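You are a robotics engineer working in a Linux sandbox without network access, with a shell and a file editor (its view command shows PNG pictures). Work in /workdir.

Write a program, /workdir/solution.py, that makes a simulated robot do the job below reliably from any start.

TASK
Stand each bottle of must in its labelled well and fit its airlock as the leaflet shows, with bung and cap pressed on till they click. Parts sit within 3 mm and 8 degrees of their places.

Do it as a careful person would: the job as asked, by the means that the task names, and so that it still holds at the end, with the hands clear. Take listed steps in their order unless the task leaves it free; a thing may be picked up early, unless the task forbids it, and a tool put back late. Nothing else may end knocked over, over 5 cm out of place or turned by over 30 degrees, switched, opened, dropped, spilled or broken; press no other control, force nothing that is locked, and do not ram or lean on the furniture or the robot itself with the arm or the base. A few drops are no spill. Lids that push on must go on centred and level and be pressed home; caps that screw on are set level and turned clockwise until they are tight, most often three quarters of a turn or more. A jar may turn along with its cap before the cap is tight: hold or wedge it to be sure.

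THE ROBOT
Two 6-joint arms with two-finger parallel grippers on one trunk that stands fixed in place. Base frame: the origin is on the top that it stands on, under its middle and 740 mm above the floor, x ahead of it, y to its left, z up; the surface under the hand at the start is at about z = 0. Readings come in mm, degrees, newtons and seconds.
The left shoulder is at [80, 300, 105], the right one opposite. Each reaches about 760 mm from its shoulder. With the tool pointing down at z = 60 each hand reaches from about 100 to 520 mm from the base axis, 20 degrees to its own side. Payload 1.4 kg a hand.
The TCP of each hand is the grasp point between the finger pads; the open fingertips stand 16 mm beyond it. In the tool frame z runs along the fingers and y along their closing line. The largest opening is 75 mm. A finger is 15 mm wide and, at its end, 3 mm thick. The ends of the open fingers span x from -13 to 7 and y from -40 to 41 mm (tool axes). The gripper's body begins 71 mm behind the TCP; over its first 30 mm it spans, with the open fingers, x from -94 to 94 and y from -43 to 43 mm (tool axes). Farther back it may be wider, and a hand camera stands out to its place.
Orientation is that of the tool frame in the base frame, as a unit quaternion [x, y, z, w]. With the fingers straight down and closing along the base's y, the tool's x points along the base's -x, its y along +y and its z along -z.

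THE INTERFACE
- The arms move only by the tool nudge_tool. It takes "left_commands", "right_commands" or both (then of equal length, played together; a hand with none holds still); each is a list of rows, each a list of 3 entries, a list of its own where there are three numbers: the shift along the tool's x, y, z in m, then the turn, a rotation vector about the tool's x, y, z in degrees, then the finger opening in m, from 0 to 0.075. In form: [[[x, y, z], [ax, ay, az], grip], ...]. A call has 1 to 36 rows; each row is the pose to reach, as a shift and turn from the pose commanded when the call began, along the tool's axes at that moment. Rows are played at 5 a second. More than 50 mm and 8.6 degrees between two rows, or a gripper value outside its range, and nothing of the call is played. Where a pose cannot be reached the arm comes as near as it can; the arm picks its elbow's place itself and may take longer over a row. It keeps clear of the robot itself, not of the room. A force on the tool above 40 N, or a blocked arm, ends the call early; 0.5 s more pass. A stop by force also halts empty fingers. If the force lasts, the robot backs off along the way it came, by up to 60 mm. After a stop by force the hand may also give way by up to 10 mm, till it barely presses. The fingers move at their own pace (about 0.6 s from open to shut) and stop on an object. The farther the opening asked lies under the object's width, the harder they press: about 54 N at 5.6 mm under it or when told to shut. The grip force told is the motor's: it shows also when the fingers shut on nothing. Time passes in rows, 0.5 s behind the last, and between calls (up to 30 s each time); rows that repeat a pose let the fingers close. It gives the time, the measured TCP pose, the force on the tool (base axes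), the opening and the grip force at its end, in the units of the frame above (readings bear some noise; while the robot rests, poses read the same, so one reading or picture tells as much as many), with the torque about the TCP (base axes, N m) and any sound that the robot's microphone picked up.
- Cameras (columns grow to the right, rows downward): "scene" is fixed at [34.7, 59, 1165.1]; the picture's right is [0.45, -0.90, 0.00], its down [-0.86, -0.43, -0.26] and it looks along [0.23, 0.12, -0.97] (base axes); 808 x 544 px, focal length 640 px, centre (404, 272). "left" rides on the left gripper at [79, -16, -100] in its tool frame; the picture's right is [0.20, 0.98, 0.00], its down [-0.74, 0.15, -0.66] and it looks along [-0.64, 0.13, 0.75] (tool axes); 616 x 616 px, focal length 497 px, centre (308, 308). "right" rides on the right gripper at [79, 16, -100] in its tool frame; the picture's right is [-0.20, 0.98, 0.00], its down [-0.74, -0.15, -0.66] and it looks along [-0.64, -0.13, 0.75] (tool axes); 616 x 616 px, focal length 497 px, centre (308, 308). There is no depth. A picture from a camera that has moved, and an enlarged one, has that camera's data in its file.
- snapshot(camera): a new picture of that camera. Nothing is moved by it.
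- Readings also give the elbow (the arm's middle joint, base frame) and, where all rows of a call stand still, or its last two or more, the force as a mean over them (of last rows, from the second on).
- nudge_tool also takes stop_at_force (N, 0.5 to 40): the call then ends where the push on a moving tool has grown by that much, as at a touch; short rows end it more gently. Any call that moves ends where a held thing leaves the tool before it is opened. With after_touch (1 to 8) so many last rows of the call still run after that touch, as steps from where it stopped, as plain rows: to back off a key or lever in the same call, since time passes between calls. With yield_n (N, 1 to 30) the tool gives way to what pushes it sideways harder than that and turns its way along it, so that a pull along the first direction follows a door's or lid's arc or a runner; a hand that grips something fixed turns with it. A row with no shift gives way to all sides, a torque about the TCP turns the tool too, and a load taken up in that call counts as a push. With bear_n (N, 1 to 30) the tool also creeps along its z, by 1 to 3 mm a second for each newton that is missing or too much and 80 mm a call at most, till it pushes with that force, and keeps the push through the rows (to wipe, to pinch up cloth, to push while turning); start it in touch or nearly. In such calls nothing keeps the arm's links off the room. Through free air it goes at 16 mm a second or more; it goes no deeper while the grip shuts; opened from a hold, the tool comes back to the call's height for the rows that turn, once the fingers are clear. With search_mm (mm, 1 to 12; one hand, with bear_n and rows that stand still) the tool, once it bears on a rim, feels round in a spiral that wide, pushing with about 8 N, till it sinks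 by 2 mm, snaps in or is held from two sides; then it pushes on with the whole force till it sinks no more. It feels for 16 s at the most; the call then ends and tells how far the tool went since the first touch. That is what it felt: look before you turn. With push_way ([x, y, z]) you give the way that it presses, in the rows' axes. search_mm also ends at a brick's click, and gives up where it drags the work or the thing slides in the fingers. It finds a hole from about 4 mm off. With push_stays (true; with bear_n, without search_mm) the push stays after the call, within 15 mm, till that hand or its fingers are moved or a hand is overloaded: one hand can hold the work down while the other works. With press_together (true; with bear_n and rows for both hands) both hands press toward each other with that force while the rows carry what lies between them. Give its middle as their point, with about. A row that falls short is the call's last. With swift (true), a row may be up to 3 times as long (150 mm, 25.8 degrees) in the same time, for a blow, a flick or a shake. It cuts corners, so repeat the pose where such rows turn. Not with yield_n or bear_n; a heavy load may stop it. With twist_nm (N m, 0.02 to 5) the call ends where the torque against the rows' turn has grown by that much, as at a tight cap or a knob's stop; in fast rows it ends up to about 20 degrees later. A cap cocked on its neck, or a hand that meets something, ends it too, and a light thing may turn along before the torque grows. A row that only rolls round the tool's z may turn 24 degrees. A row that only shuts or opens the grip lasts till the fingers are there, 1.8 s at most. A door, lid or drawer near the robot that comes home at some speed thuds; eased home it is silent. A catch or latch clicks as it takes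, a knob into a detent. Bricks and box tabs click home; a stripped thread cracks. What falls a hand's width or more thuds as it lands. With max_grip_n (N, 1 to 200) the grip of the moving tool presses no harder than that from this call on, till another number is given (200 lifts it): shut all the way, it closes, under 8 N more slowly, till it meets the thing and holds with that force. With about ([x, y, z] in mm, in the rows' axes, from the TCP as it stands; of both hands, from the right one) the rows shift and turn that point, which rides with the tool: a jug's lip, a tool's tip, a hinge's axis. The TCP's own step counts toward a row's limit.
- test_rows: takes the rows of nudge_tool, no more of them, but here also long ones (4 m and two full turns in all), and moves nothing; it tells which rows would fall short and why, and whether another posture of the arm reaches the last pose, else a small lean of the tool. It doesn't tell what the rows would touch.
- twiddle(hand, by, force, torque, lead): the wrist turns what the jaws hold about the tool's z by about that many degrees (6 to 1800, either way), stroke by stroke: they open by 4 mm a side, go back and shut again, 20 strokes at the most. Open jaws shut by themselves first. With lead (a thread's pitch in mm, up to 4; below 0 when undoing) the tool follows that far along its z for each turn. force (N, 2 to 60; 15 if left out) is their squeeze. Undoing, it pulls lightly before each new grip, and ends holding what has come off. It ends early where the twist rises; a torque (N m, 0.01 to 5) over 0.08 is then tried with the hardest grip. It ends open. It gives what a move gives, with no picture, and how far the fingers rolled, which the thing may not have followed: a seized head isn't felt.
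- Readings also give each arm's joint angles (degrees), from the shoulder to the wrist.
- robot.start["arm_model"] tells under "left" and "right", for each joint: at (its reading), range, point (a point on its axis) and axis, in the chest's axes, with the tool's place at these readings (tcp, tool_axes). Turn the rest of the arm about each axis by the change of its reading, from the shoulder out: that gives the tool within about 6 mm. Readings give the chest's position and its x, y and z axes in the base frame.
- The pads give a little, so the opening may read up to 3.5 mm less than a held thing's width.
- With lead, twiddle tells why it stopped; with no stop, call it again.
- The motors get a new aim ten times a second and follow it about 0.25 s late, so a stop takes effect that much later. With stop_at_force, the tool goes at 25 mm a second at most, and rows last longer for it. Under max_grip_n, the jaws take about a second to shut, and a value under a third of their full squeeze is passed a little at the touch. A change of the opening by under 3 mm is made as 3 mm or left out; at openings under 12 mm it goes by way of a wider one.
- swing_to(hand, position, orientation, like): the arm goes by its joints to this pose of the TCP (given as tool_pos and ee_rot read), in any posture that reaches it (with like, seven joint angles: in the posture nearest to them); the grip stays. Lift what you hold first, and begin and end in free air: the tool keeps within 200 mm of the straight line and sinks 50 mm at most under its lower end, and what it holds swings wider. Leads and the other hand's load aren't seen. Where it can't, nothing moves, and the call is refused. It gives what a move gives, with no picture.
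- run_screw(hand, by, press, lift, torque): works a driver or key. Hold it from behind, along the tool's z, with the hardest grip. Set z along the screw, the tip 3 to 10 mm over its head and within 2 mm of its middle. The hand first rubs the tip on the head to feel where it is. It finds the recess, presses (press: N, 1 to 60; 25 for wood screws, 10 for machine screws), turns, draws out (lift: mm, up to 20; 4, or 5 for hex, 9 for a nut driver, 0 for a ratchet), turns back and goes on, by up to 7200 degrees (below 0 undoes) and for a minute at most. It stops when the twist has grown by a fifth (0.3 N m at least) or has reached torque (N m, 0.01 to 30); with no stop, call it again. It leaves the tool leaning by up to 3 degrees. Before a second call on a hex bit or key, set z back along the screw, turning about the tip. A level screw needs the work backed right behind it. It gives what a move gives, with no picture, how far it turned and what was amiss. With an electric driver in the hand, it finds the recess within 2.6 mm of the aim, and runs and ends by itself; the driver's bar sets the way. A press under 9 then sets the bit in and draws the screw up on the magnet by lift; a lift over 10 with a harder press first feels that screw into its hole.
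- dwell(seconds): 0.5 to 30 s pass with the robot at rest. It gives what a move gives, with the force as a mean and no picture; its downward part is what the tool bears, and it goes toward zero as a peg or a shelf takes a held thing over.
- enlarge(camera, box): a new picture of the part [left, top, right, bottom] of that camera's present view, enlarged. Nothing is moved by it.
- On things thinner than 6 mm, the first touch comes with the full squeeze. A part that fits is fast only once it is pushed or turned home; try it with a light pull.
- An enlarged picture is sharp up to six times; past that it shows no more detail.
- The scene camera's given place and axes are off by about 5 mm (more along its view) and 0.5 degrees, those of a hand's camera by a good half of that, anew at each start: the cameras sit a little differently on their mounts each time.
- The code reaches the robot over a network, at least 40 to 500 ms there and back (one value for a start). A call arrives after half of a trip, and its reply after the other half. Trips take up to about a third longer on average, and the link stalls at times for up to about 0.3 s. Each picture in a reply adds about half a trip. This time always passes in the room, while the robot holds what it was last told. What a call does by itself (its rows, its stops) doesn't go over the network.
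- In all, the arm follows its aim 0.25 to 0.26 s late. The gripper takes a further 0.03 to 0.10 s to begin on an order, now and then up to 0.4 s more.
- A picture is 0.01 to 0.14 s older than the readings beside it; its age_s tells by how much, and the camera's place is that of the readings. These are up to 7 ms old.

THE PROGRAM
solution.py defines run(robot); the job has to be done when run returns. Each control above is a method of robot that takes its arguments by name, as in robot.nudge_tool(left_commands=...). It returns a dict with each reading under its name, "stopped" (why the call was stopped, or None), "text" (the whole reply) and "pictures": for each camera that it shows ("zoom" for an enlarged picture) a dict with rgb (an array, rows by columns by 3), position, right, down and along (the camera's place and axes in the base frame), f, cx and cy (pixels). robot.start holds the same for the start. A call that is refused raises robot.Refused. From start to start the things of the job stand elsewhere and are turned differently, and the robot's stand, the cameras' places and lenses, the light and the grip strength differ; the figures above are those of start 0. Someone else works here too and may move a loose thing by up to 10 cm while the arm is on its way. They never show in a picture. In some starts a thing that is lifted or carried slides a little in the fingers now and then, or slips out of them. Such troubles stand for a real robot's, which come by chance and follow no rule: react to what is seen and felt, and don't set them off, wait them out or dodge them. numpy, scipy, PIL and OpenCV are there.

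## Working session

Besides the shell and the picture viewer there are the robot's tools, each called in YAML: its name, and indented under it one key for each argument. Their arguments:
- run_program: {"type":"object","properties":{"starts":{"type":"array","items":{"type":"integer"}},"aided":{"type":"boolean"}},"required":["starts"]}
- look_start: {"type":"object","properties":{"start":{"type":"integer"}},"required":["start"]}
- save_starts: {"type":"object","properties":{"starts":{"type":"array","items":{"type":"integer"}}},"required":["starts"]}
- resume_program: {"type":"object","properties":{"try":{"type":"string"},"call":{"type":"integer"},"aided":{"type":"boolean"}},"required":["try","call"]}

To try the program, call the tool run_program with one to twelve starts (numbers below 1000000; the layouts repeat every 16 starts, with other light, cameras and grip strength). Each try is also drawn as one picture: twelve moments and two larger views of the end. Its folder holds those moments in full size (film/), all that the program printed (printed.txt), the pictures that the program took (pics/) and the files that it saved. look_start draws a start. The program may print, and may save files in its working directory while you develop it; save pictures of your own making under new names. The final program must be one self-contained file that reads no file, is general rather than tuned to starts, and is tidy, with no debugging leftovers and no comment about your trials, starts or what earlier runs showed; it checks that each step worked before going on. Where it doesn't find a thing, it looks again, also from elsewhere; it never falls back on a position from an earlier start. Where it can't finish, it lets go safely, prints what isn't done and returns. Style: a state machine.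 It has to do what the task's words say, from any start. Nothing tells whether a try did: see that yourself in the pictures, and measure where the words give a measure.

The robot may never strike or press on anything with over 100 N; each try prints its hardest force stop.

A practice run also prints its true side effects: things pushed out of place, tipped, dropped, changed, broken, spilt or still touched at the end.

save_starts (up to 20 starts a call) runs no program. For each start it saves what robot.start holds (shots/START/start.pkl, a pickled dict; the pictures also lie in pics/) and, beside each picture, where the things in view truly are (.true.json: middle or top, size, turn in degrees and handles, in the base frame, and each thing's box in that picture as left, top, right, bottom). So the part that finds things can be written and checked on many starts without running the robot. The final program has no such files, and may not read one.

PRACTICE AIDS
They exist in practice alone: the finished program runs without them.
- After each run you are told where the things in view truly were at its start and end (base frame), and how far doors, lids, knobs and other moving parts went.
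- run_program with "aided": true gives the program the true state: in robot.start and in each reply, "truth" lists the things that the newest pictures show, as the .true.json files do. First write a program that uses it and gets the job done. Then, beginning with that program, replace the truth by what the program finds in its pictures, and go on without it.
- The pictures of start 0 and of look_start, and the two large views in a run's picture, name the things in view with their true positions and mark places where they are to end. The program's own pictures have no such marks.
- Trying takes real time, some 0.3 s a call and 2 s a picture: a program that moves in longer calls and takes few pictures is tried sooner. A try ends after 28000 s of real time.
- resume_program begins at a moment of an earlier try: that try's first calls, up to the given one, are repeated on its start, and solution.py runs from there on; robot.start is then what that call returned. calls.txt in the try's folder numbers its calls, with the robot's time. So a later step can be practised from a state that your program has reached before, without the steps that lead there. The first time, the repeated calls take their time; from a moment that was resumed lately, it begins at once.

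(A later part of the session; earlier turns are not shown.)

View /workdir/runs/050_start89/film.png

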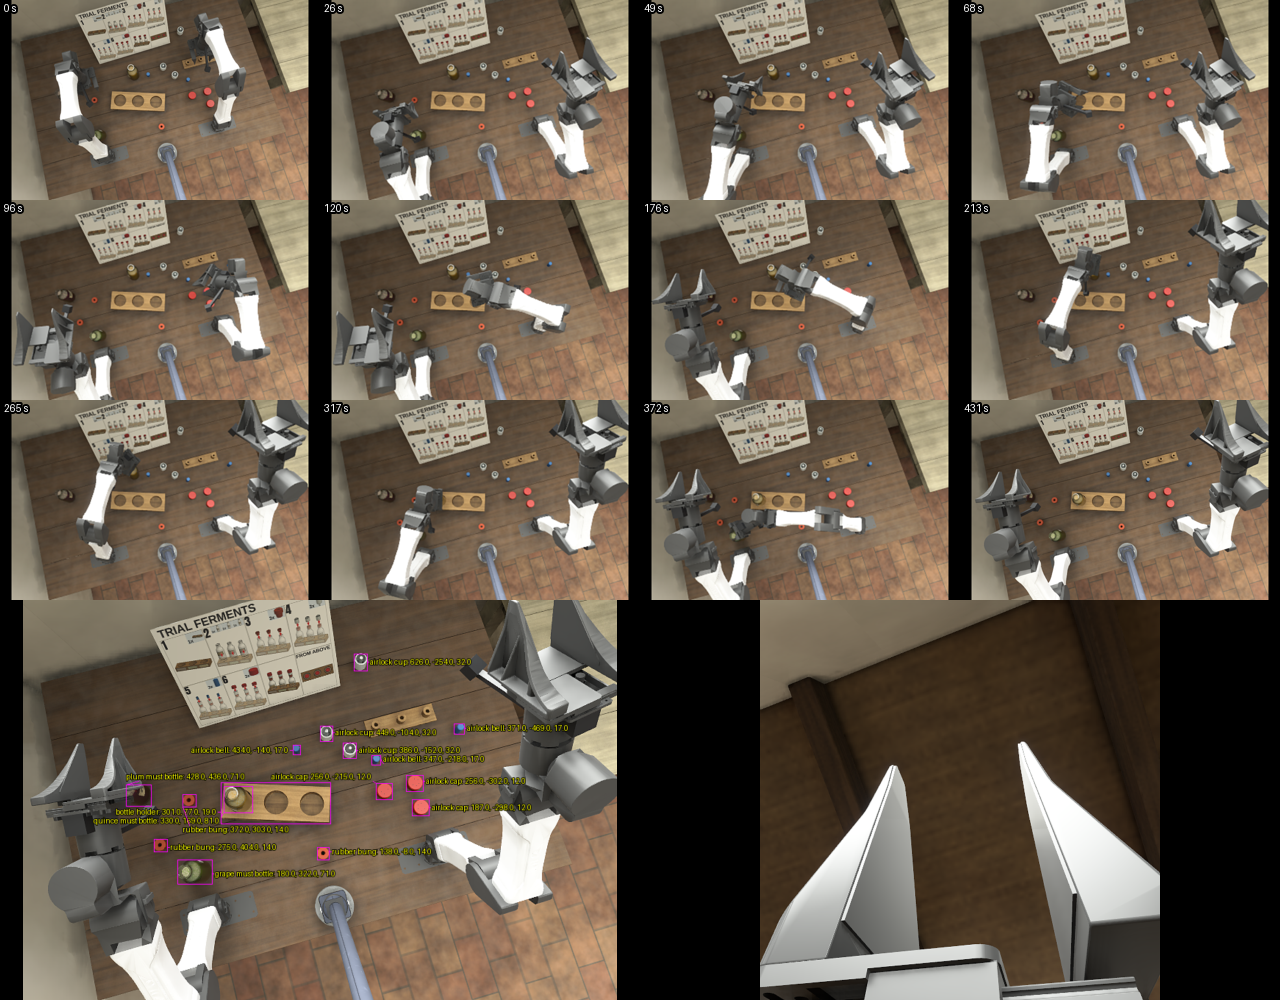

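```bash
cd /workdir && wc -l src/*.py && cat src/10_base.py src/30_arm.py
```

```text
   120 src/10_base.py
   128 src/20_kin.py
   228 src/30_arm.py
   259 src/40_shapes.py
   474 src/50_vision.py
   205 src/60_cameras.py
   200 src/70_plan.py
   114 src/75_grasp.py
   255 src/77_world.py
   179 src/78_choose.py
   363 src/80_hand.py
   420 src/90_job.py
  2945 total
"""Stand three bottles of must in their labelled wells and fit their airlocks.

The scene camera gives a rough map of the table. Every grasp and every fit is then steered by the
hand's own camera, which finds the outlines of the known parts. Lengths are in mm; angles are in
degrees unless a helper says otherwise.
"""
import itertools
from contextlib import contextmanager, suppress
from dataclasses import dataclass, field, replace

import cv2
import numpy as np
from scipy.ndimage import grey_dilation
from scipy.optimize import least_squares
from scipy.sparse.csgraph import dijkstra
from scipy.spatial.transform import Rotation

UP = np.array([0.0, 0.0, 1.0])


# ---------------------------------------------------------------------------------------------
# Geometry
# ---------------------------------------------------------------------------------------------

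def norm(v):
    return np.linalg.norm(v, axis=-1)


def unit(v):
    v = np.asarray(v, float)
    return v / np.maximum(norm(v), 1e-12)[..., None]


def wrap(angle):
    return (angle + 180.0) % 360.0 - 180.0


def heading(v):
    return np.degrees(np.arctan2(v[1], v[0]))


def level(azimuth):
    """The horizontal unit vector with this heading."""
    return np.array([np.cos(np.radians(azimuth)), np.sin(np.radians(azimuth)), 0.0 * azimuth])


def angle_between(a, b):
    return np.degrees(np.arccos(np.clip(unit(a) @ unit(b), -1.0, 1.0)))


def about(axis, angle):
    """Rotation matrices about the coordinate axis 0, 1 or 2, for one angle or an array of them."""
    c, s = np.cos(np.radians(angle)), np.sin(np.radians(angle))
    i, j = (axis + 1) % 3, (axis + 2) % 3
    rot = np.zeros(np.shape(angle) + (3, 3))
    rot[..., axis, axis] = 1.0
    rot[..., i, i], rot[..., i, j], rot[..., j, i], rot[..., j, j] = c, -s, s, c
    return rot


def turn(vector):
    return Rotation.from_rotvec(vector, degrees=True).as_matrix()


def turn_vector(rot):
    return Rotation.from_matrix(rot).as_rotvec(degrees=True)


def aligning(a, b):
    """The least rotation that takes the direction a to b."""
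    axis = np.cross(unit(a), unit(b))
    if norm(axis) < 1e-9:
        axis = np.cross(a, [0.6, 0.8, 0.0])
    return turn(unit(axis) * angle_between(a, b))


@dataclass
class Pose:
    pos: np.ndarray
    rot: np.ndarray = field(default_factory=lambda: np.eye(3))

    @property
    def axis(self):
        return self.rot[:, 2]

    def apply(self, points):
        return np.asarray(points, float) @ self.rot.T + self.pos

    def local(self, points):
        return (np.asarray(points, float) - self.pos) @ self.rot

    def along(self, distance):
        return self.pos + distance * self.axis

    def inverse(self):
        return Pose(-self.pos @ self.rot, self.rot.T)

    def __matmul__(self, other):
        return Pose(self.apply(other.pos), self.rot @ other.rot)

    def shifted(self, shift):
        return Pose(self.pos + shift, self.rot)

    def turned(self, rot, centre):
        return Pose(centre + rot @ (self.pos - centre), rot @ self.rot)

    def towards(self, other, share):
        return Pose(self.pos + share * (other.pos - self.pos),
                    turn(share * turn_vector(other.rot @ self.rot.T)) @ self.rot)

    def apart(self, other):
        """Distance and angle to another pose."""
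        return norm(other.pos - self.pos), norm(turn_vector(other.rot @ self.rot.T))


def tool_rot(azimuth, tilt):
    """Fingers leaning by tilt from straight down towards azimuth, their closing line level."""
    return about(2, azimuth) @ about(1, 180.0 - np.asarray(tilt, float))


# ---------------------------------------------------------------------------------------------
# Moving the arms
# ---------------------------------------------------------------------------------------------

class Setback(Exception):
    """A step did not work out; the job looks again and takes it up anew."""


class NoWay(Setback):
    """No route was found; nothing has moved."""


class Link:
    """The robot's controls, with the latest readings kept."""

    def __init__(self, robot):
        self.robot = robot
        self.readings = robot.start
        self.clicks = 0

    def call(self, control, **arguments):
        try:
            reply = getattr(self.robot, control)(**arguments)
        except self.robot.Refused as refusal:
            raise Setback(f"{control} was refused: {refusal}") from refusal
        if "left_tool_pos" in reply:
            self.readings = reply
        self.clicks += any(sound in str(reply.get("heard")) for sound in ("snap", "click"))
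        return reply

    def picture(self, camera, box=None):
        if box is None:
            return self.call("snapshot", camera=camera)["pictures"][camera]
        return self.call("enlarge", camera=camera, box=[int(b) for b in box])["pictures"]["zoom"]


class Arm:
    """One arm. Its joints lie a constant angle (zero) off their readings. They also stop short of their
    aim by friction and hang off it under load; both are learnt from the readings and added to the commands."""

    FRICTION = np.array([0.4, 0.8, 0.65, 0.9, 0.55, 0.7])
    SCATTER = np.array([0.1, 0.2, 0.28, 0.15, 0.1, 0.1])
    MOST_SAG = np.array([0.5, 1.0, 1.0, 1.0, 0.5, 0.5])
    STIFFNESS = np.array([80.0, 80.0, 80.0, 10.0, 10.0, 10.0]) * 1000 * np.radians(1) ** 2
    ROWS = 36

    def __init__(self, link, hand):
        self.link, self.hand = link, hand
        self.aim = self.read_pose
        self.grip = WIDE_OPEN
        self.zero, self.sag = np.zeros(6), np.zeros(6)
        self.weight, self.lever = 0.0, np.zeros(3)
        self.friction = self.FRICTION.copy()
        self.doubt = np.tile(np.diag([0.5, 0.04]), (6, 1, 1))

    def reading(self, name):
        return self.link.readings[f"{self.hand}_{name}"]

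    @property
    def read_pose(self):
        return Pose(np.array(self.reading("tool_pos")), Rotation.from_quat(self.reading("ee_rot")).as_matrix())

    @property
    def read_joints(self):
        coarse = np.delete(self.reading("joint angles"), 2)
        fine = self.solve(self.read_pose)
        return fine if np.all(abs(fine - coarse) < 0.4) else coarse

    @property
    def pose(self):
        return correction(self.hand, self.read_joints, self.zero) @ self.read_pose

    @property
    def joints(self):
        q = self.solve(self.pose)
        return q if np.isfinite(q).all() else self.read_joints + self.zero

    @property
    def opening(self):
        return self.reading("opening")

    def solve(self, pose):
        return inverse(self.hand, pose.pos, pose.rot)

    def as_read(self, q):
        """The readings that go with true joint angles."""
        return self.solve(forward(self.hand, q).shifted(drift(self.hand, self.zero))) - self.zero

    def slack(self, q):
        return np.minimum(joint_room(q), joint_room(self.as_read(q)))

    def wrist_room(self, q):
        return np.nan_to_num(np.minimum(wrist_offset(self.hand, q), wrist_offset(self.hand, self.as_read(q))))

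    def usable(self, q, slack=3.0):
        return (self.slack(q) > slack) & (self.wrist_room(q) > 48)

    def rows(self, start, poses):
        steps = [start.inverse() @ pose for pose in poses]
        return {f"{self.hand}_commands":
                [[(step.pos / 1000).tolist(), turn_vector(step.rot).tolist(), self.grip / 1000] for step in steps]}

    def play(self, poses, **options):
        """Commands the poses in turn; raises if the arm is stopped short of the last."""
        path, last = [], self.aim
        for pose in poses:
            distance, angle = last.apart(pose)
            count = int(max(distance / 45, angle / 8)) + 1
            path += [last.towards(pose, (k + 1) / count) for k in range(count)]
            last = pose
        for first in range(0, len(path), self.ROWS):
            chunk = path[first:first + self.ROWS]
            reply = self.link.call("nudge_tool", **self.rows(self.aim, chunk), **options)
            self.aim = chunk[-1]
            if reply["stopped"] or "out of reach" in reply["text"]:
                self.rest()
                if "blocked" not in str(reply["stopped"]) or self.read_pose.apart(path[-1])[0] > 20:
                    raise Setback(f"the {self.hand} arm was stopped: {reply['stopped'] or 'out of reach'}")
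                return

    def rest(self):
        """Commands the arm to stay where it is. Rows count from the commanded pose, which only a swing tells for sure."""
        self.aim = self.command(self.joints)
        with suppress(Setback):
            self.link.call("swing_to", hand=self.hand, position=self.aim.pos.tolist(), like=self.reading("joint angles"),
                           orientation=Rotation.from_matrix(self.aim.rot).as_quat().tolist())

    def hold(self, rows=3, **options):
        self.play([self.aim] * rows, **options)

    def set_grip(self, opening, **options):
        self.grip = float(np.clip(opening, 0.0, WIDE_OPEN))
        self.hold(2, **options)

    def carry(self, weight):
        """Bears this weight (N) from the next command on."""
        self.doubt[1:4, 0, 0] += 0.2 * abs(weight - self.weight)
        self.sag *= abs(weight - self.weight) < 1.0
        self.weight = weight

    def give(self, q, force):
        """How far the joints yield to a force on the thing in the hand."""
        slopes = jacobian(self.hand, q)
        moment = np.cross(forward(self.hand, q).rot @ self.lever, force)
        return (force @ slopes[:3] + moment @ np.radians(slopes[3:])) / self.STIFFNESS

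    def command(self, q, resistance=0.0):
        """The pose to ask for so that the joints rest at q while the thing in the hand meets a resistance (N)."""
        aim = self.as_read(q) - self.sag - self.give(q, resistance - self.weight * UP)
        if np.isnan(aim).any():
            raise Setback(f"the {self.hand} arm cannot reach there")
        return forward(self.hand, np.clip(aim, *LIMITS.T))

    def follow(self, path, free=True):
        """Takes the joints through the rows of path, each pushed past its friction.
        free: nothing is touched on the way, so that the miss at its end may be learnt from."""
        path = np.asarray(path)
        start = self.joints
        steps = np.diff(np.vstack([start, path]), axis=0)
        ways = np.zeros_like(steps)
        for k, step in enumerate(steps):
            ways[k] = np.where(abs(step) > 0.02, np.sign(step), ways[k - 1] if k else 0.0)
        ways *= abs(path - start).max(0) > 0.06
        aims = list(path + ways * self.friction)
        aims += [aims[-1]] * 3 + [path[-1]]
        self.play([self.command(q) for q in aims])
        if free:
            self.learn(ways[-1], self.joints - path[-1], abs(steps).sum(0).max())

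    def learn(self, ways, miss, travel):
        """A Kalman step on each moved joint's sag and friction. A wide miss has some other cause."""
        most = self.MOST_SAG + 0.3 * abs(self.give(self.joints, self.weight * UP))
        self.doubt += np.diag([0.002 + min(0.02 * travel, 0.5) ** 2, 0.001])
        for j in np.flatnonzero(ways) if np.all(abs(miss) < most + 1.5) else ():
            sense = np.array([1.0, -ways[j]])
            gain = self.doubt[j] @ sense / (sense @ self.doubt[j] @ sense + self.SCATTER[j] ** 2)
            change = gain * np.clip(miss[j], -most[j], most[j])
            self.sag[j] += change[0]
            self.friction[j] = np.clip(self.friction[j] + change[1], 0.1, 2.5)
            self.doubt[j] -= np.outer(gain, sense @ self.doubt[j])
        self.sag = np.clip(self.sag, -most, most)

    def line(self, goal, step=12.0):
        """Joint rows for a straight move of the tool that eases in and out."""
        here = self.pose
        distance, angle = here.apart(goal)
        count = int(1.3 * max(distance / step, 4 * angle / step)) + 1
        shares = 0.5 - 0.5 * np.cos(np.pi * np.arange(1, count + 1) / count)
        return np.array([self.solve(here.towards(goal, share)) for share in shares])

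    def can_glide(self, goal):
        return self.slack(self.line(goal)).min() >= min(self.slack(self.joints), 0.0) - 3.0

    def glide(self, goal, step=12.0, free=True):
        if not self.can_glide(goal):
            raise Setback(f"the {self.hand} arm cannot reach along that line")
        self.follow(self.line(goal, step), free)

    def trim(self, point, goal, free=True):
        """Brings a point of the tool closer to goal. Each joint that moves adds its own scatter, so as
        few of them move as will do."""
        weights = np.array([1.0, 1.0, 0.35, 0.4, 0.4, 0.2])
        for _ in range(3):
            q, tool = self.joints, self.pose
            slopes = jacobian(self.hand, q)
            slopes[:3] += np.cross(np.radians(slopes[3:]).T, tool.rot @ point).T
            slopes, miss = weights[:, None] * slopes, weights * np.append(goal - tool.apply(point), np.zeros(3))
            best, change = miss @ miss - 0.15, None
            for size in (1, 2, 3):
                for moved in map(list, itertools.combinations(range(5), size)):
                    step = np.zeros(6)
                    step[moved] = np.linalg.lstsq(slopes[:, moved], miss, rcond=None)[0]
                    left = np.square(slopes @ step - miss).sum() + np.square(slopes[:, moved] * self.SCATTER[moved]).sum() / 2
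                    if left < best and self.slack(q + step) > -0.5:
                        best, change = left, step
            if change is None:
                return
            self.follow([q + change], free)

    def bear(self, q, resistance=0.0):
        self.play([self.command(q, resistance)] * 4)

    def stroke(self, q, way, force):
        """One push with this force (N) against a resistance from way, which builds up and eases off again."""
        ramp = list(np.linspace(8.0, force, int((force - 8) / 3.2) + 2))
        self.play([self.command(q, share * way) for share in ramp + [force] * 4 + ramp[::-1] + ramp[:1]])
```

```bash
cd /workdir && cat src/80_hand.py
```

```text
# ---------------------------------------------------------------------------------------------
# A hand that steers by its camera
# ---------------------------------------------------------------------------------------------

FULL_GRIP, HARDEST_PUSH = 60.0, 42.0


def surroundings(shape, pose, margin):
    """Points that frame a shape with some room round it."""
    cloud = pose.apply(np.vstack(shape.hulls()))
    return np.vstack([cloud + margin * way for way in np.vstack([np.eye(3), -np.eye(3)])])


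def carried_to(tool, held, goal):
    """The tool pose nearest in turn to tool that puts a held thing (in tool axes) on goal's axis and foot."""
    rot = aligning((tool @ held).axis, goal.axis) @ tool.rot
    return Pose(goal.pos - rot @ held.pos, rot)


def squared(pose):
    """The same turned solid, with its y as near the tool's y as can be."""
    x = unit(np.cross([0, 1, 0], pose.axis))
    return Pose(pose.pos, np.column_stack([x, np.cross(pose.axis, x), pose.axis]))


def plain(result, shape):
    """Whether enough of a fitted outline lies on edges."""
    return result.support >= (0.4 if shape.top == BOTTLE.top else 0.55)


def sure(result, shape, what):
    if not plain(result, shape):
        raise Setback(f"{what} is not to be seen where it should be")
    return result.pose


def sought(view, shape, pose, spread, lean):
    return locate(view, shape, pose, spread, 3.0) if spread > 10 else track(view, shape, pose, spread, lean)


class Site:
    """The thing below a seat, with its pose as the hand that works there finds it."""

    def __init__(self, hand, below, seat, standing, around):
        """below, seat, the things standing on below and those around it are as on the map."""
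        self.hand, self.name, self.shape = hand, below.name, hand.piece.below
        self.pose, self.seat = below.pose, below.pose.local(seat.pos)
        self.cover = [below.pose.local(cloud) for cloud in hulls_of(standing)]
        self.around = [cloud - below.pose.pos for cloud in hulls_of(around)]
        self.eye = None

    def over(self, gap):
        return Pose(self.pose.apply(self.seat + gap * UP), self.pose.rot)

    def frame(self, pose, margin):
        if self.shape is HOLDER:
            return surroundings(HOLDER, pose, margin)
        return pose.apply(np.vstack([arc(22 + margin, self.shape.top + z) for z in (margin, -40)]))

    def mask_nearer(self, view):
        way = unit((view.eye.pos - self.pose.pos) * [1, 1, 0])
        view.hide([self.pose.pos + cloud for cloud in self.around if cloud.mean(0) @ way > 40], 2.0)

    def find_below(self, view, pose, spread, covered):
        """covered: the piece may hide too much of the thing below, which then is taken to have stayed."""
        view.hide([pose.apply(cloud) for cloud in self.cover], 3.0)
        result = sought(view, self.shape, pose, spread, 1.0)
        return pose if covered and not plain(result, self.shape) else sure(result, self.shape, f"the {self.name} below")

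    def sight(self, name, shape, pose, spread, covered=False):
        """Finds a piece near pose and the thing below in one picture; returns the piece's pose."""
        view = self.hand.camera.look(np.vstack([surroundings(shape, pose, 8), self.frame(self.pose, spread + 3)]))
        self.mask_nearer(view)
        pose = sure(track(view, shape, pose, 3.5, 2.0), shape, f"the {name}")
        view.hide([pose.apply(cloud) for cloud in shape.hulls()], 0.7)
        self.pose = self.find_below(view, self.pose, spread, covered)
        self.eye = self.pose.local(view.eye.pos) - self.seat
        return pose

    def miss(self, pose, height):
        """How far a point on a piece's axis is from its place, and the line of sight to it."""
        return self.over(height).local(pose.along(height)), unit(self.eye - height * UP)

    def beside(self, pose):
        """How far off the middle a bottle rests; its known height makes up for the camera's poor sense of distance."""
        miss, ray = self.miss(pose, 40.0)
        return (miss - np.clip(miss[2], -3, 3) / ray[2] * ray) * [1, 1, 0]


class WatchedSite(Site):
    """A site that the load hides from its own hand, so that the other hand looks on."""

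    def __init__(self, hand, below, seat, standing, watcher):
        super().__init__(hand, below, seat, standing, [])
        self.watcher, self.seen = watcher, below.pose

    def sight(self, name, shape, pose, spread, covered=False):
        link = self.seen @ self.pose.inverse()
        seen = link @ pose
        view = self.watcher.camera.look(np.vstack([surroundings(shape, seen, spread), self.frame(self.seen, spread)]))
        balls = arm_balls(self.hand.side, self.hand.arm.joints)
        view.hide_balls(np.column_stack([link.apply(balls[:, :3]), balls[:, 3]]), 0)
        seen = sure(sought(view, shape, seen, spread, 1.0), shape, f"the {name}")
        view.hide([seen.apply(cloud) for cloud in shape.hulls()], 1.5)
        for margin in (spread, 2.0)[spread < 10:]:
            with view.masking():
                self.seen = self.find_below(view, self.seen, margin, covered)
        self.pose = self.seen.turned(aligning(seen.axis, pose.axis), seen.pos).shifted(pose.pos - seen.pos)
        self.eye = self.seen.local(view.eye.pos) - self.seat
        return pose


class Hand:
    """load: the thing in its fingers, in tool axes."""

    def __init__(self, link, side):
        self.side = side
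        self.arm = Arm(link, side)
        self.camera = HandCamera(self.arm)
        self.parking = REST
        self.load = None

    @property
    def piece(self):
        return PIECES[self.load.name]

    def balls(self):
        balls = hand_balls(self.side, max(self.arm.opening, self.arm.grip))
        return balls if self.load is None else np.vstack([balls, balls_of(self.load.shape, self.load.pose)])

    def body(self, every=3):
        """Balls that cover the arm and its load; every thins the hand's out."""
        balls = [arm_balls(self.side, self.arm.joints, every)]
        if self.load is not None:
            balls.append(balls_of(self.load.shape, self.arm.pose @ self.load.pose))
        return np.vstack(balls)

    def travel(self, room, goal):
        """Goes through free air to joint angles."""
        if np.isnan(goal).any():
            raise Setback(f"the {self.side} arm cannot reach there")
        if abs(goal - self.arm.joints).max() < 1.5:
            return
        full = self.load is not None and self.load.shape is BOTTLE
        for widest, widening in TRANSIT_GAPS:
            corners = route(room, self.arm.joints, goal, self.balls(), self.load.pose.axis if full else None, widest, widening)
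            if corners is not None:
                return self.arm.follow(timed(corners, (4.0 if full else 6.0) * min(widest / 24, 1.0)))
        raise NoWay(f"no free way for the {self.side} arm")

    def reachable(self, tool, centre):
        """The tool's pose, pitched a little about centre if a joint would otherwise pass its limit."""
        options = [tool.turned(turn(angle * tool.rot[:, 1]), centre) for angle in (0, 1.5, -1.5, 3, -3, 5, -5, 7, -7)]
        return next((option for option in options if self.arm.slack(self.arm.solve(option)) > 0.5), tool)

    def steer(self, tool, point, step, free=True):
        """Goes to a pose, with most care for one point (in tool axes)."""
        goal = tool.apply(point)
        tool = self.reachable(tool, goal)
        if norm(self.arm.pose.apply(point) - goal) > 4.0 or self.arm.pose.apart(tool)[1] > 2.0:
            self.arm.glide(tool, step, free)
        self.arm.trim(point, goal, free)
        if free and norm(self.arm.pose.apply(point) - goal) > 10.0:
            raise Setback(f"the {self.side} hand does not get where it is sent")

    def withdraw(self, distance):
        """Draws the fingers back along their length, or as near to that as the joints allow."""
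        here = self.arm.pose
        goals = [self.reachable(goal, goal.pos) for share, up in ((1.0, 0.0), (0.7, 0.5), (0.5, 0.0), (0.0, 0.6))
                 for goal in [backed(here, share * distance).shifted(up * distance * UP)]]
        goal = next(filter(self.arm.can_glide, goals), None)
        if goal is not None:
            self.arm.glide(goal)

    def rise(self, shift, free=True):
        """Returns how far the hand has stayed behind."""
        goal = self.arm.pose.shifted(shift)
        self.arm.glide(self.reachable(goal, goal.pos), free=free)
        return norm(goal.pos - self.arm.pose.pos)

    # -- Taking a thing

    def find(self, thing):
        """The pose of a thing of the map, as this hand finds it."""
        if thing.stray:
            found = tumbled(self.camera.look(surroundings(thing.shape, thing.pose, 30)), thing.name, thing.middle)
            if found.quality < 0.45:
                raise Setback(f"the {thing.name} is not to be seen where it should be")
            return found.pose
        view = self.camera.look()
        result = max((locate(view, thing.shape, guess, 14 + thing.blur, 8 if thing.lying else 3)
                      for guess in look_alikes(thing.shape, thing.pose)), key=support)
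        pose = sure(result, thing.shape, f"the {thing.name}")
        if thing.shape is BOTTLE and not could_hold(view, pose, thing.name):
            raise Setback(f"that bottle does not hold the {thing.name} must")
        return pose

    def straddle(self, name, shape, pose, grip):
        """Brings the open fingers round a piece, of which shape shows; returns its pose."""
        piece, start = PIECES[name], self.arm.pose
        for distance, tolerance in ((30, 5.0), (0, 1.8)):
            for _ in range(4):
                goal = backed(carried_to(start, grip, pose), distance)
                pad = grip.along(piece.height)
                self.steer(goal, pad, 12.0)
                view = self.camera.look(surroundings(shape, pose, 10))
                pose = sure(track(view, shape, pose), shape, f"the {name}")
                miss = self.arm.pose.local(pose.along(piece.height)) - pad - distance * UP
                if norm(miss) < tolerance:
                    break
        return pose

    def shut(self, name, pose):
        """Shuts the fingers on the piece at pose."""
        piece = PIECES[name]
        self.arm.set_grip(0.0, max_grip_n=piece.squeeze)
        self.arm.hold(4)
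        held = self.arm.pose.inverse() @ pose
        self.arm.lever = held.along(piece.height) * [1, 0, 1]
        self.load = Thing(name, squared(held.shifted(self.arm.lever - held.along(piece.height))))
        if not self.holds():
            raise Setback(f"the fingers have not got the {name}")

    def holds(self):
        return self.load is not None and 0.55 * self.piece.width < self.arm.opening < self.piece.width + 5

    def lift(self, height):
        pose = self.arm.pose @ self.load.pose
        goal = self.arm.pose.shifted(height * (pose.axis if pose.axis[2] > 0.98 else UP))
        if self.load.shape is BOTTLE:
            self.bear(self.piece.weight)
        self.arm.glide(self.reachable(goal, goal.pos))
        self.see_load()

    def outline(self):
        """The shape of the load; the rubber bung gives in the grip."""
        if not self.holds():
            raise Setback(f"the {self.load.name} has left the fingers")
        share = min((self.arm.opening + 1) / self.piece.width, 1.0)
        return Squeezed(BUNG, share) if self.load.shape is BUNG else self.load.shape

    def see_load(self):
        """Measures how the load lies in the fingers."""
        shape, pose = self.outline(), self.arm.pose @ self.load.pose
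        view = self.camera.look(surroundings(shape, pose, 8))
        pose = sure(track(view, shape, pose, 3.5, 2.0), shape, f"the {self.load.name} in the hand")
        self.load.pose = squared(self.arm.pose.inverse() @ pose)

    # -- Putting it in its place

    def measure(self, site, spread=4.0, inserted=False):
        """Where the load's foot is, from its seat."""
        shape = self.outline()
        shape = self.piece.shown if inserted and shape is self.load.shape else shape
        pose = site.sight(self.load.name, shape, self.arm.pose @ self.load.pose, spread, inserted)
        self.load.pose = squared(self.arm.pose.inverse() @ pose)
        return site.over(0).local(pose.pos)

    def depth(self, site):
        """How far the load has to rise to be well clear of its site."""
        return self.piece.clear + 15 - site.over(0).local((self.arm.pose @ self.load.pose).pos)[2]

    def lower(self, goal):
        """Takes the load to where it may touch something."""
        self.arm.glide(self.reachable(carried_to(self.arm.pose, self.load.pose, goal), goal.pos), 6.0, free=False)

    def hover(self, site, gap, tolerance, tries=5, inserted=False):
        """Centres the load over its seat; returns how far it is still off."""
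        for _ in range(tries):
            self.steer(carried_to(self.arm.pose, self.load.pose, site.over(gap)), self.load.pose.pos, 8.0, not inserted)
            miss = self.measure(site, inserted=inserted) - gap * UP
            if norm(miss[:2]) < tolerance and abs(miss[2]) < tolerance + 1.5:
                break
        return norm(miss[:2])

    def push(self, site, force):
        self.arm.bear(self.seated, force * site.pose.axis)

    def aim_at_seat(self, site):
        seat = site.over(0)
        self.seated = self.arm.solve(self.reachable(carried_to(self.arm.pose, self.load.pose, seat), seat.pos))

    def enter(self, site):
        """Dips the load a little way past the rim below; tells whether it went in."""
        piece = self.piece
        if self.hover(site, piece.entry + 3, 1.2 if piece.play else 0.8) > 2.5:
            raise Setback(f"the {self.load.name} will not stay over its seat")
        dipped = carried_to(self.arm.pose, self.load.pose, site.over(max(piece.entry - 9, 2)))
        self.steer(dipped, self.load.pose.pos, 6.0, False)
        return self.measure(site, inserted=True)[2] < piece.entry - 3

    def insert(self, site):
        """Lowers the load into its seat, as far as it goes without force."""
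        piece = self.piece
        self.hover(site, piece.clear + 8, 4.0)
        if not any(self.enter(site) for _ in range(4)):
            raise Setback(f"the {self.load.name} stays on the rim")
        gap = 4.0 * piece.play
        self.aim_at_seat(site)
        self.lower(site.over(gap))
        if not piece.play:
            self.push(site, 8.0 if piece.clicks else 5.0)
        if self.measure(site, 6.0, inserted=True)[2] > gap + (5.0 if piece.play or piece.clicks else 2.5):
            raise Setback(f"the {self.load.name} has not gone in")

    def centre(self, site):
        """Centres a load that sits with play. A bottle is set down; a bell drops the last bit."""
        if self.load.shape is not BOTTLE:
            self.hover(site, 2.5, 0.7, 4, inserted=True)
            return
        aside = np.zeros(3)
        for _ in range(4):
            goal = site.over(0).shifted(site.pose.rot @ aside)
            self.steer(carried_to(self.arm.pose, self.load.pose, goal.shifted(4 * goal.axis)), self.load.pose.pos, 6.0, False)
            self.lower(goal.shifted(-4 * goal.axis))
            self.measure(site, inserted=True)
            beside = site.beside(self.arm.pose @ self.load.pose)
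            if norm(beside) < 1.0:
                break
            aside -= 0.85 * beside
        self.bear(0.0)

    def bear(self, weight):
        """Takes so much weight over from the table or the seat."""
        self.arm.carry(weight)
        self.arm.bear(self.arm.joints)

    def press(self, site, clicks):
        """Pushes ever harder until there is a click beyond the count of clicks, then eases off."""
        self.arm.set_grip(0.0, max_grip_n=FULL_GRIP)
        for force in np.arange(15.0, HARDEST_PUSH + 1, 3.0):
            if self.arm.link.clicks == clicks:
                self.arm.stroke(self.seated, site.pose.axis, force)
        self.push(site, 1.0)

    def set_down(self, goal):
        """Lowers the load on to the table at goal; returns the pose in which it has come to rest."""
        self.see_load()
        self.steer(carried_to(self.arm.pose, self.load.pose, goal.shifted(12 * UP)), self.load.pose.pos, 8.0)
        for depth in range(-2, 20, 4):
            self.lower(goal.shifted(-depth * UP))
            if (self.arm.pose @ self.load.pose).pos[2] - goal.pos[2] > 4.0 - depth:
                break
        self.bear(0.0)
        return self.arm.pose @ self.load.pose

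    def let_go(self):
        opening = self.piece.opening if self.load else max(self.arm.grip, self.arm.opening)
        self.load = None
        self.arm.carry(0.0)
        self.arm.set_grip(opening, max_grip_n=200)
        self.arm.hold(2)

    def inspect(self, name, site):
        """The pose of a piece that should sit on a site, and whether it sits there well."""
        piece = PIECES[name]
        pose = site.sight(name, piece.shown, site.over(0), 5.0)
        miss, ray = site.miss(pose, piece.shown.above)
        slack = 2.5 * (piece.shape is BOTTLE)
        return pose, (norm(np.cross(miss, ray)) < 2.0 + slack and abs(miss @ ray) < 7.0 + slack
                      and angle_between(pose.axis, site.pose.axis) < 6.0)
```

```bash
cd /workdir && cat src/90_job.py
```

```text
# ---------------------------------------------------------------------------------------------
# The job, as a state machine: each state does one step, checks it and returns the next state
# ---------------------------------------------------------------------------------------------

class Job:
    PATIENCE = 10

    def __init__(self, robot):
        self.link = Link(robot)
        self.hands = {side: Hand(self.link, side) for side in SIDE}
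        self.scene = SceneCamera(self.link)
        self.planner = Planner(World(), self.hands)
        self.overhead = camera_pose(robot.start["pictures"]["scene"]).pos
        self.hand = self.hands["left"]
        self.move = self.site = None
        self.views, self.flaws = [], []
        self.setbacks = self.searches = self.attempts = self.clicks = 0

    def run(self):
        state = self.prepare
        while state is not None:
            try:
                state = state()
            except Setback as setback:
                print(f"Setback in {state.__name__}: {setback}")
                self.setbacks += 1
                state = self.remedy(state)

    def remedy(self, state):
        """The state that follows a setback in a state."""
        if state in (self.finish, self.give_up):
            return self.report
        if self.setbacks > 2 * self.PATIENCE:
            return self.give_up
        if state == self.press:
            return self.release
        if state == self.release:
            return self.release if self.hand.load else self.verify
        if state == self.verify and self.hand.load is None:
            return self.look_again
        return self.lift_clear if self.hand.holds() and self.move.thing not in self.world.others else self.back_off

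    @property
    def world(self):
        return self.planner.world

    @property
    def step(self):
        return min(self.world.built.values())

    @property
    def wary(self):
        return not self.world.wells

    @property
    def clicked(self):
        """Whether the piece that is being moved has clicked home."""
        return PIECES[self.move.thing.name].clicks and self.link.clicks > self.clicks

    def travel(self, hand, joints, wary=False):
        hand.travel(self.planner.room(hand.side, wary=wary), joints)

    def park(self, hand):
        self.travel(hand, hand.parking, self.wary)

    def use(self, side):
        """Makes way for a hand."""
        self.park(self.hands[OTHER[side]])
        self.hand = self.hands[side]

    def open_parking(self, side, aside=180.0, above=430.0):
        """The parking place that leaves most of what is of interest in the scene camera's sight."""
        joints, hidden = parking_places(self.hands[side].arm, self.overhead, aside, above)
        return joints[(hidden @ self.world.interest + 0.002 * abs(joints - REST).sum(1)).argmin()]

    def look(self, camera):
        """A camera's whole view, with the robot masked."""
        view = camera.survey()
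        view.hide_balls(MAST[:2], 10)
        for side, hand in self.hands.items():
            view.hide_balls(np.vstack([base_balls(side)] + [hand.body(1)] * (camera is not hand.camera)), 12)
        return view

    def look_down(self):
        """The scene camera's view, with the arms moved aside."""
        for side in (self.hand.side, OTHER[self.hand.side]):
            self.travel(self.hands[side], self.open_parking(side, 90.0, 290.0), self.wary)
        return self.look(self.scene)

    def look_from(self, sides, points, rises, rank=0, wary=True, **aim):
        """A view of points by one of these hands, the best or one further down the ranks; None if there is none."""
        options = [(rating, side, q) for side in sides for rating, q in
                   viewpoints(self.planner.free_room(side, wary=wary), self.hands[side].camera, points, rises, **aim)[:12]]
        options = sorted((option for option in options if option[0] > 0.0), key=lambda option: -option[0])
        for _, side, q in options[3 * rank:][:3]:
            self.use(side)
            self.hand.arm.grip = WIDE_OPEN
            try:
                self.travel(self.hand, q, wary)
            except NoWay:
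                continue
            return self.look(self.hand.camera)
        return None

    def look_over(self, sides, weights):
        """A hand's view of as much of the table as it can take in, going by the weights of its cells."""
        wanted = weights > 0.02 * weights.max()
        return self.look_from(sides, CELLS[wanted], (42, 90), weights=weights[wanted])

    # -- Getting to know the table

    def prepare(self):
        """Raises the hands off the table and checks their cameras."""
        for side, hand in self.hands.items():
            start, pitch = hand.arm.pose, links(side, hand.arm.joints)[2][1][:, 1]
            raised = start.turned(turn(-45 * pitch), start.pos).shifted(170 * UP)
            hand.arm.play([start.shifted(20 * UP)] + [raised] * 4)
            hand.arm.rest()
            hand.camera.calibrate()
            hand.parking = self.open_parking(side)
            self.park(hand)
            if hand.camera.support < 0.9:
                hand.camera.calibrate()
        return self.survey

    def survey(self):
        """Maps the table roughly from above, with the arms moved aside in turn."""
        for _ in range(2):
            self.views.append(self.look_down())
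            self.world.leaflet = find_leaflet(self.views)
            self.world.review(self.views[-1])
            if not self.world.missing():
                break
        return self.explore

    def explore(self):
        """Has each hand look over its part of the table until it has seen enough things to be calibrated by."""
        for side in SIDE:
            weights = within_reach(side) * (0.3 + self.world.interest + near([thing.middle for thing in self.world.things()], 50))
            found = 0
            for count in range(9):
                view = self.look_over([side], weights)
                if view is None:
                    break
                self.world.spot(view)
                self.views.append(view)
                weights[cells_shown(view)] *= 0.2
                found += sum(thing.quality > 0.4 for thing in view.found)
                if count >= 4 and found >= 12:
                    break
        return self.calibrate

    def calibrate(self):
        """Finds the errors of the arms' readings and of the scene camera, then draws the map anew."""
        cameras = [self.scene] + [hand.camera for hand in self.hands.values()]
        adjust(cameras, self.views)
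        self.planner.world = World(find_leaflet(self.views))
        for view in self.views:
            self.world.spot(view)
        adjust(cameras, self.views)
        for view in self.views:
            self.world.merge(view)
        for view in self.views[::-1]:
            if self.world.holder is not None and not self.world.wells:
                self.world.read_wells(view)
        self.views.clear()
        for side, hand in self.hands.items():
            hand.parking = self.open_parking(side)
        self.park(self.hand)
        return self.choose

    def search(self):
        """Looks for what is missing, by the hands and from above, first where it is likeliest to be."""
        world, checked = self.world, []
        world.interest **= 0.4
        for count in range(14):
            for thing in world.doubtful():
                if all(norm(thing.middle - place) > 40 for place in checked):
                    checked.append(thing.middle)
                    world.interest[near(thing.middle, thing.shape.radius + 35)] += 10.0
            view = self.look_down() if count % 5 == 2 else self.look_over(SIDE, world.interest)
            if view is not None:
                world.review(view)
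            if not self.lacking():
                break
            if count == 6:
                world.fallen.update(self.needed() & set(world.missing()))
        self.park(self.hand)
        return self.choose

    def read_wells(self):
        """Reads the holder's labels, which are on one of its long sides."""
        nearer = np.sign(self.world.holder.pose.local(np.zeros(3))[1])
        for rank, side in itertools.product(range(4), (nearer, -nearer)):
            holder = self.world.holder.pose
            dots = holder.apply(np.vstack([label(well, side)[0][::4] for well in WELLS]))
            facing = side * holder.rot[:, 1]
            view = self.look_from(SIDE, dots + 12 * facing, (28, 72), rank, wary=rank < 1, facing=facing)
            if view is not None:
                self.world.review(view)
                self.world.read_wells(view)
            if self.world.wells:
                self.park(self.hand)
                return self.choose
        raise Setback("the labels cannot be read")

    def needed(self):
        return {self.world.name(flavour, self.step) for flavour in FLAVOURS}

    def lacking(self):
        """Whether the holder or a piece that this step needs is not on the map."""
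        return any(name in {"holder", *self.needed()} for name in self.world.missing())

    def choose(self):
        if self.step == len(STEPS) or self.setbacks > self.PATIENCE:
            return self.finish
        self.world.review(self.look(self.scene))
        if self.lacking() and self.searches < 2:
            self.searches += 1
            return self.search
        if self.world.holder is not None and not self.world.wells:
            return self.read_wells
        waiting = [flavour for flavour in FLAVOURS if self.world.built[flavour] == self.step]
        self.move = self.planner.choose(waiting, self.step) if self.world.wells else None
        if self.move is None:
            self.world.interest[near([thing.middle for thing in self.world.loose(*self.needed())], 130)] += 3.0
            self.setbacks += 3
            return self.search
        self.attempts = 0
        return self.fetch

    # -- Moving one piece

    def fetch(self):
        """Takes the chosen thing and lifts it."""
        thing, stance = self.move.thing, self.move.pick
        self.use(stance.hand)
        hand, self.site = self.hand, None
        self.planner.tried.append(stance)
        hand.arm.grip = PIECES[thing.name].opening
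        tool = backed(stance.tool, stance.behind)
        self.travel(hand, hand.arm.solve(hand.reachable(tool, tool.pos)))
        try:
            pose = hand.find(thing)
        except Setback:
            self.world.lose(thing)
            self.world.review(self.look(hand.camera))
            raise
        if angle_between(pose.axis, thing.pose.axis) > (25 if thing.stray else 90):
            thing.pose = resting(thing.shape, pose.axis).shifted(pose.along(thing.shape.top / 2) * [1, 1, 0])
            thing.blur = 2.0
            self.planner.tried.pop()
            raise Setback(f"the {thing.name} lies otherwise than it seemed")
        hand.shut(thing.name, hand.straddle(thing.name, thing.shape, pose, stance.grip))
        self.world.take(thing)
        hand.lift(stance.above)
        self.planner.tried.pop()
        self.clicks = self.link.clicks
        return self.carry if self.move.flavour else self.lay_down

    def carry(self):
        """Carries the load to just above its seat and finds what it is to sit on."""
        hand, flavour, step = self.hand, self.move.flavour, self.step
        seat, below = self.world.seat(flavour, step), self.world.support(flavour, step)
        stance = self.planner.seatings(flavour, step).get((hand.side, self.move.put.tilt), self.move.put)
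        above = seat.shifted((hand.piece.clear + LEEWAY) * UP)
        self.use(hand.side)
        self.travel(hand, hand.arm.solve(hand.reachable(carried_to(stance.tool, hand.load.pose, above), above.pos)))
        standing = self.world.standing_on(flavour, step)
        if below is self.world.holder and self.post_watcher(self.planner.lookouts(stance, flavour)):
            self.site = WatchedSite(hand, below, seat, standing, self.hands[OTHER[hand.side]])
        else:
            self.site = Site(hand, below, seat, standing, self.world.stacks(flavour) if step else [])
        hand.measure(self.site, 22.0)
        return self.insert

    def post_watcher(self, lookouts):
        """Sends the other hand to one of these lookouts, a different one at each attempt; tells whether it got there."""
        for _, joints in lookouts[3 * self.attempts % max(len(lookouts), 1):][:12:2]:
            try:
                self.travel(self.hands[OTHER[self.hand.side]], joints)
                return True
            except NoWay:
                continue
        return False

    def insert(self):
        self.hand.insert(self.site)
        return self.seating(self.hand.piece)

    def seating(self, piece):
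        return self.press if piece.clicks else self.centre if piece.play else self.release

    def centre(self):
        self.hand.centre(self.site)
        return self.release

    def press(self):
        self.hand.press(self.site, self.clicks)
        return self.release

    def release(self):
        if not self.hand.piece.play and not self.hand.piece.clicks:
            self.hand.push(self.site, 1.0)
        self.hand.let_go()
        self.hand.withdraw(RETREAT)
        return self.verify

    def verify(self):
        """Checks that the piece sits well and has clicked if it should; if not, takes hold of it again."""
        hand, name, flavour = self.hand, self.move.thing.name, self.move.flavour
        piece = PIECES[name]
        self.attempts += 1
        pose, well_seated = hand.inspect(name, self.site)
        if self.clicked if piece.clicks else well_seated:
            return self.note
        if self.attempts >= 4:
            self.flaws.append(f"the {STEPS[self.step]} of the {flavour} must is not quite home")
            return self.note
        hand.shut(name, hand.straddle(name, piece.shown, pose, self.move.put.grip))
        hand.arm.carry(piece.weight)
        if hand.measure(self.site, inserted=True)[2] > 5:
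            return self.lift_clear
        hand.aim_at_seat(self.site)
        return self.seating(piece) if piece.clicks or piece.play else self.insert

    def look_again(self):
        """Checks from farther back a piece that went into its seat but could not be made out there."""
        if self.attempts < 3 and not self.clicked:
            self.hand.withdraw(20.0)
            return self.verify
        if not self.clicked:
            self.flaws.append(f"the {STEPS[self.step]} of the {self.move.flavour} must could not be checked")
        return self.note

    def note(self):
        """Enters the piece as fitted."""
        self.world.built[self.move.flavour] += 1
        self.setbacks = self.searches = 0
        self.use(self.hand.side)
        return self.choose

    def lay_down(self):
        """Puts the load on a free spot of the table, from where it can be taken in a better way."""
        hand, goal = self.hand, self.move.goal
        name = hand.load.name
        tool = carried_to(self.move.put.tool, hand.load.pose, goal.shifted(45 * UP))
        self.travel(hand, hand.arm.solve(hand.reachable(tool, tool.pos)))
        pose = hand.set_down(goal)
        hand.let_go()
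        middle = pose.along(KINDS[name].shape.top / 2)
        laid = Thing(name, resting(KINDS[name].shape, goal.axis).shifted(middle * [1, 1, 0]), 1.0, 2.0)
        self.world.others.append(replace(laid, stray=laid.lying and laid.shape is not CUP))
        hand.withdraw(STAND_OFF)
        self.setbacks += 1
        return self.choose

    # -- Setbacks and the end

    def lift_clear(self):
        """Raises the load off its seat, unless it turns out to be fast there; then tries again or lays it down."""
        hand, site = self.hand, self.site
        hand.bear(hand.piece.weight)
        if site is not None and hand.depth(site) > 5:
            hand.rise(8 * UP * (not self.clicked), free=False)
            if self.clicked or (hand.rise(hand.depth(site) * UP, free=False) > 14 and not hand.piece.play):
                hand.aim_at_seat(site)
                return self.seating(hand.piece)
        elif site is None and hand.arm.pose.pos[2] < 200:
            with suppress(Setback):
                hand.rise(30 * UP)
        self.site = None
        self.use(hand.side)
        self.world.review(self.look(self.scene))
        self.attempts += 1
        if self.move.flavour and self.attempts < 4 and self.setbacks <= self.PATIENCE:
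            return self.carry
        self.planner.tried.append(self.move.put)
        self.move = self.planner.laying(self.move.thing, {(hand.side, self.move.pick.tilt): self.move.pick}) or self.move
        return self.carry if self.move.flavour else self.lay_down

    def back_off(self):
        """Frees the hand and takes it out of the way."""
        hand = self.hand
        if hand.load is not None:
            self.world.fallen.add(hand.load.name)
            self.world.interest[near(hand.arm.pose.pos, 220)] = 3.0
        hand.let_go()
        if self.planner.room(hand.side).gap(hand.arm.joints, hand.balls()) < 10:
            hand.withdraw(RETREAT)
        try:
            self.park(hand)
        except NoWay:
            hand.withdraw(RETREAT)
            raise
        return self.choose

    def give_up(self):
        """Lowers what is still in the hand until something bears it, and lets go."""
        hand = self.hand
        while hand.holds() and hand.rise(-12 * UP, free=False) < 7:
            continue
        hand.bear(0.0)
        hand.let_go()
        hand.withdraw(RETREAT)
        return self.finish

    def finish(self):
        for hand in (self.hand, self.hands[OTHER[self.hand.side]]):
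            self.park(hand)
        return self.report

    def report(self):
        undone = [f"the {flavour} must lacks: {', '.join(('place in its well',) + STEPS[1:] if not built else STEPS[built:])}"
                  for flavour, built in self.world.built.items() if built < len(STEPS)]
        print("Not done: " + "; ".join(undone + self.flaws) if undone or self.flaws else "All three airlocks are fitted.")


def run(robot):
    Job(robot).run()
```

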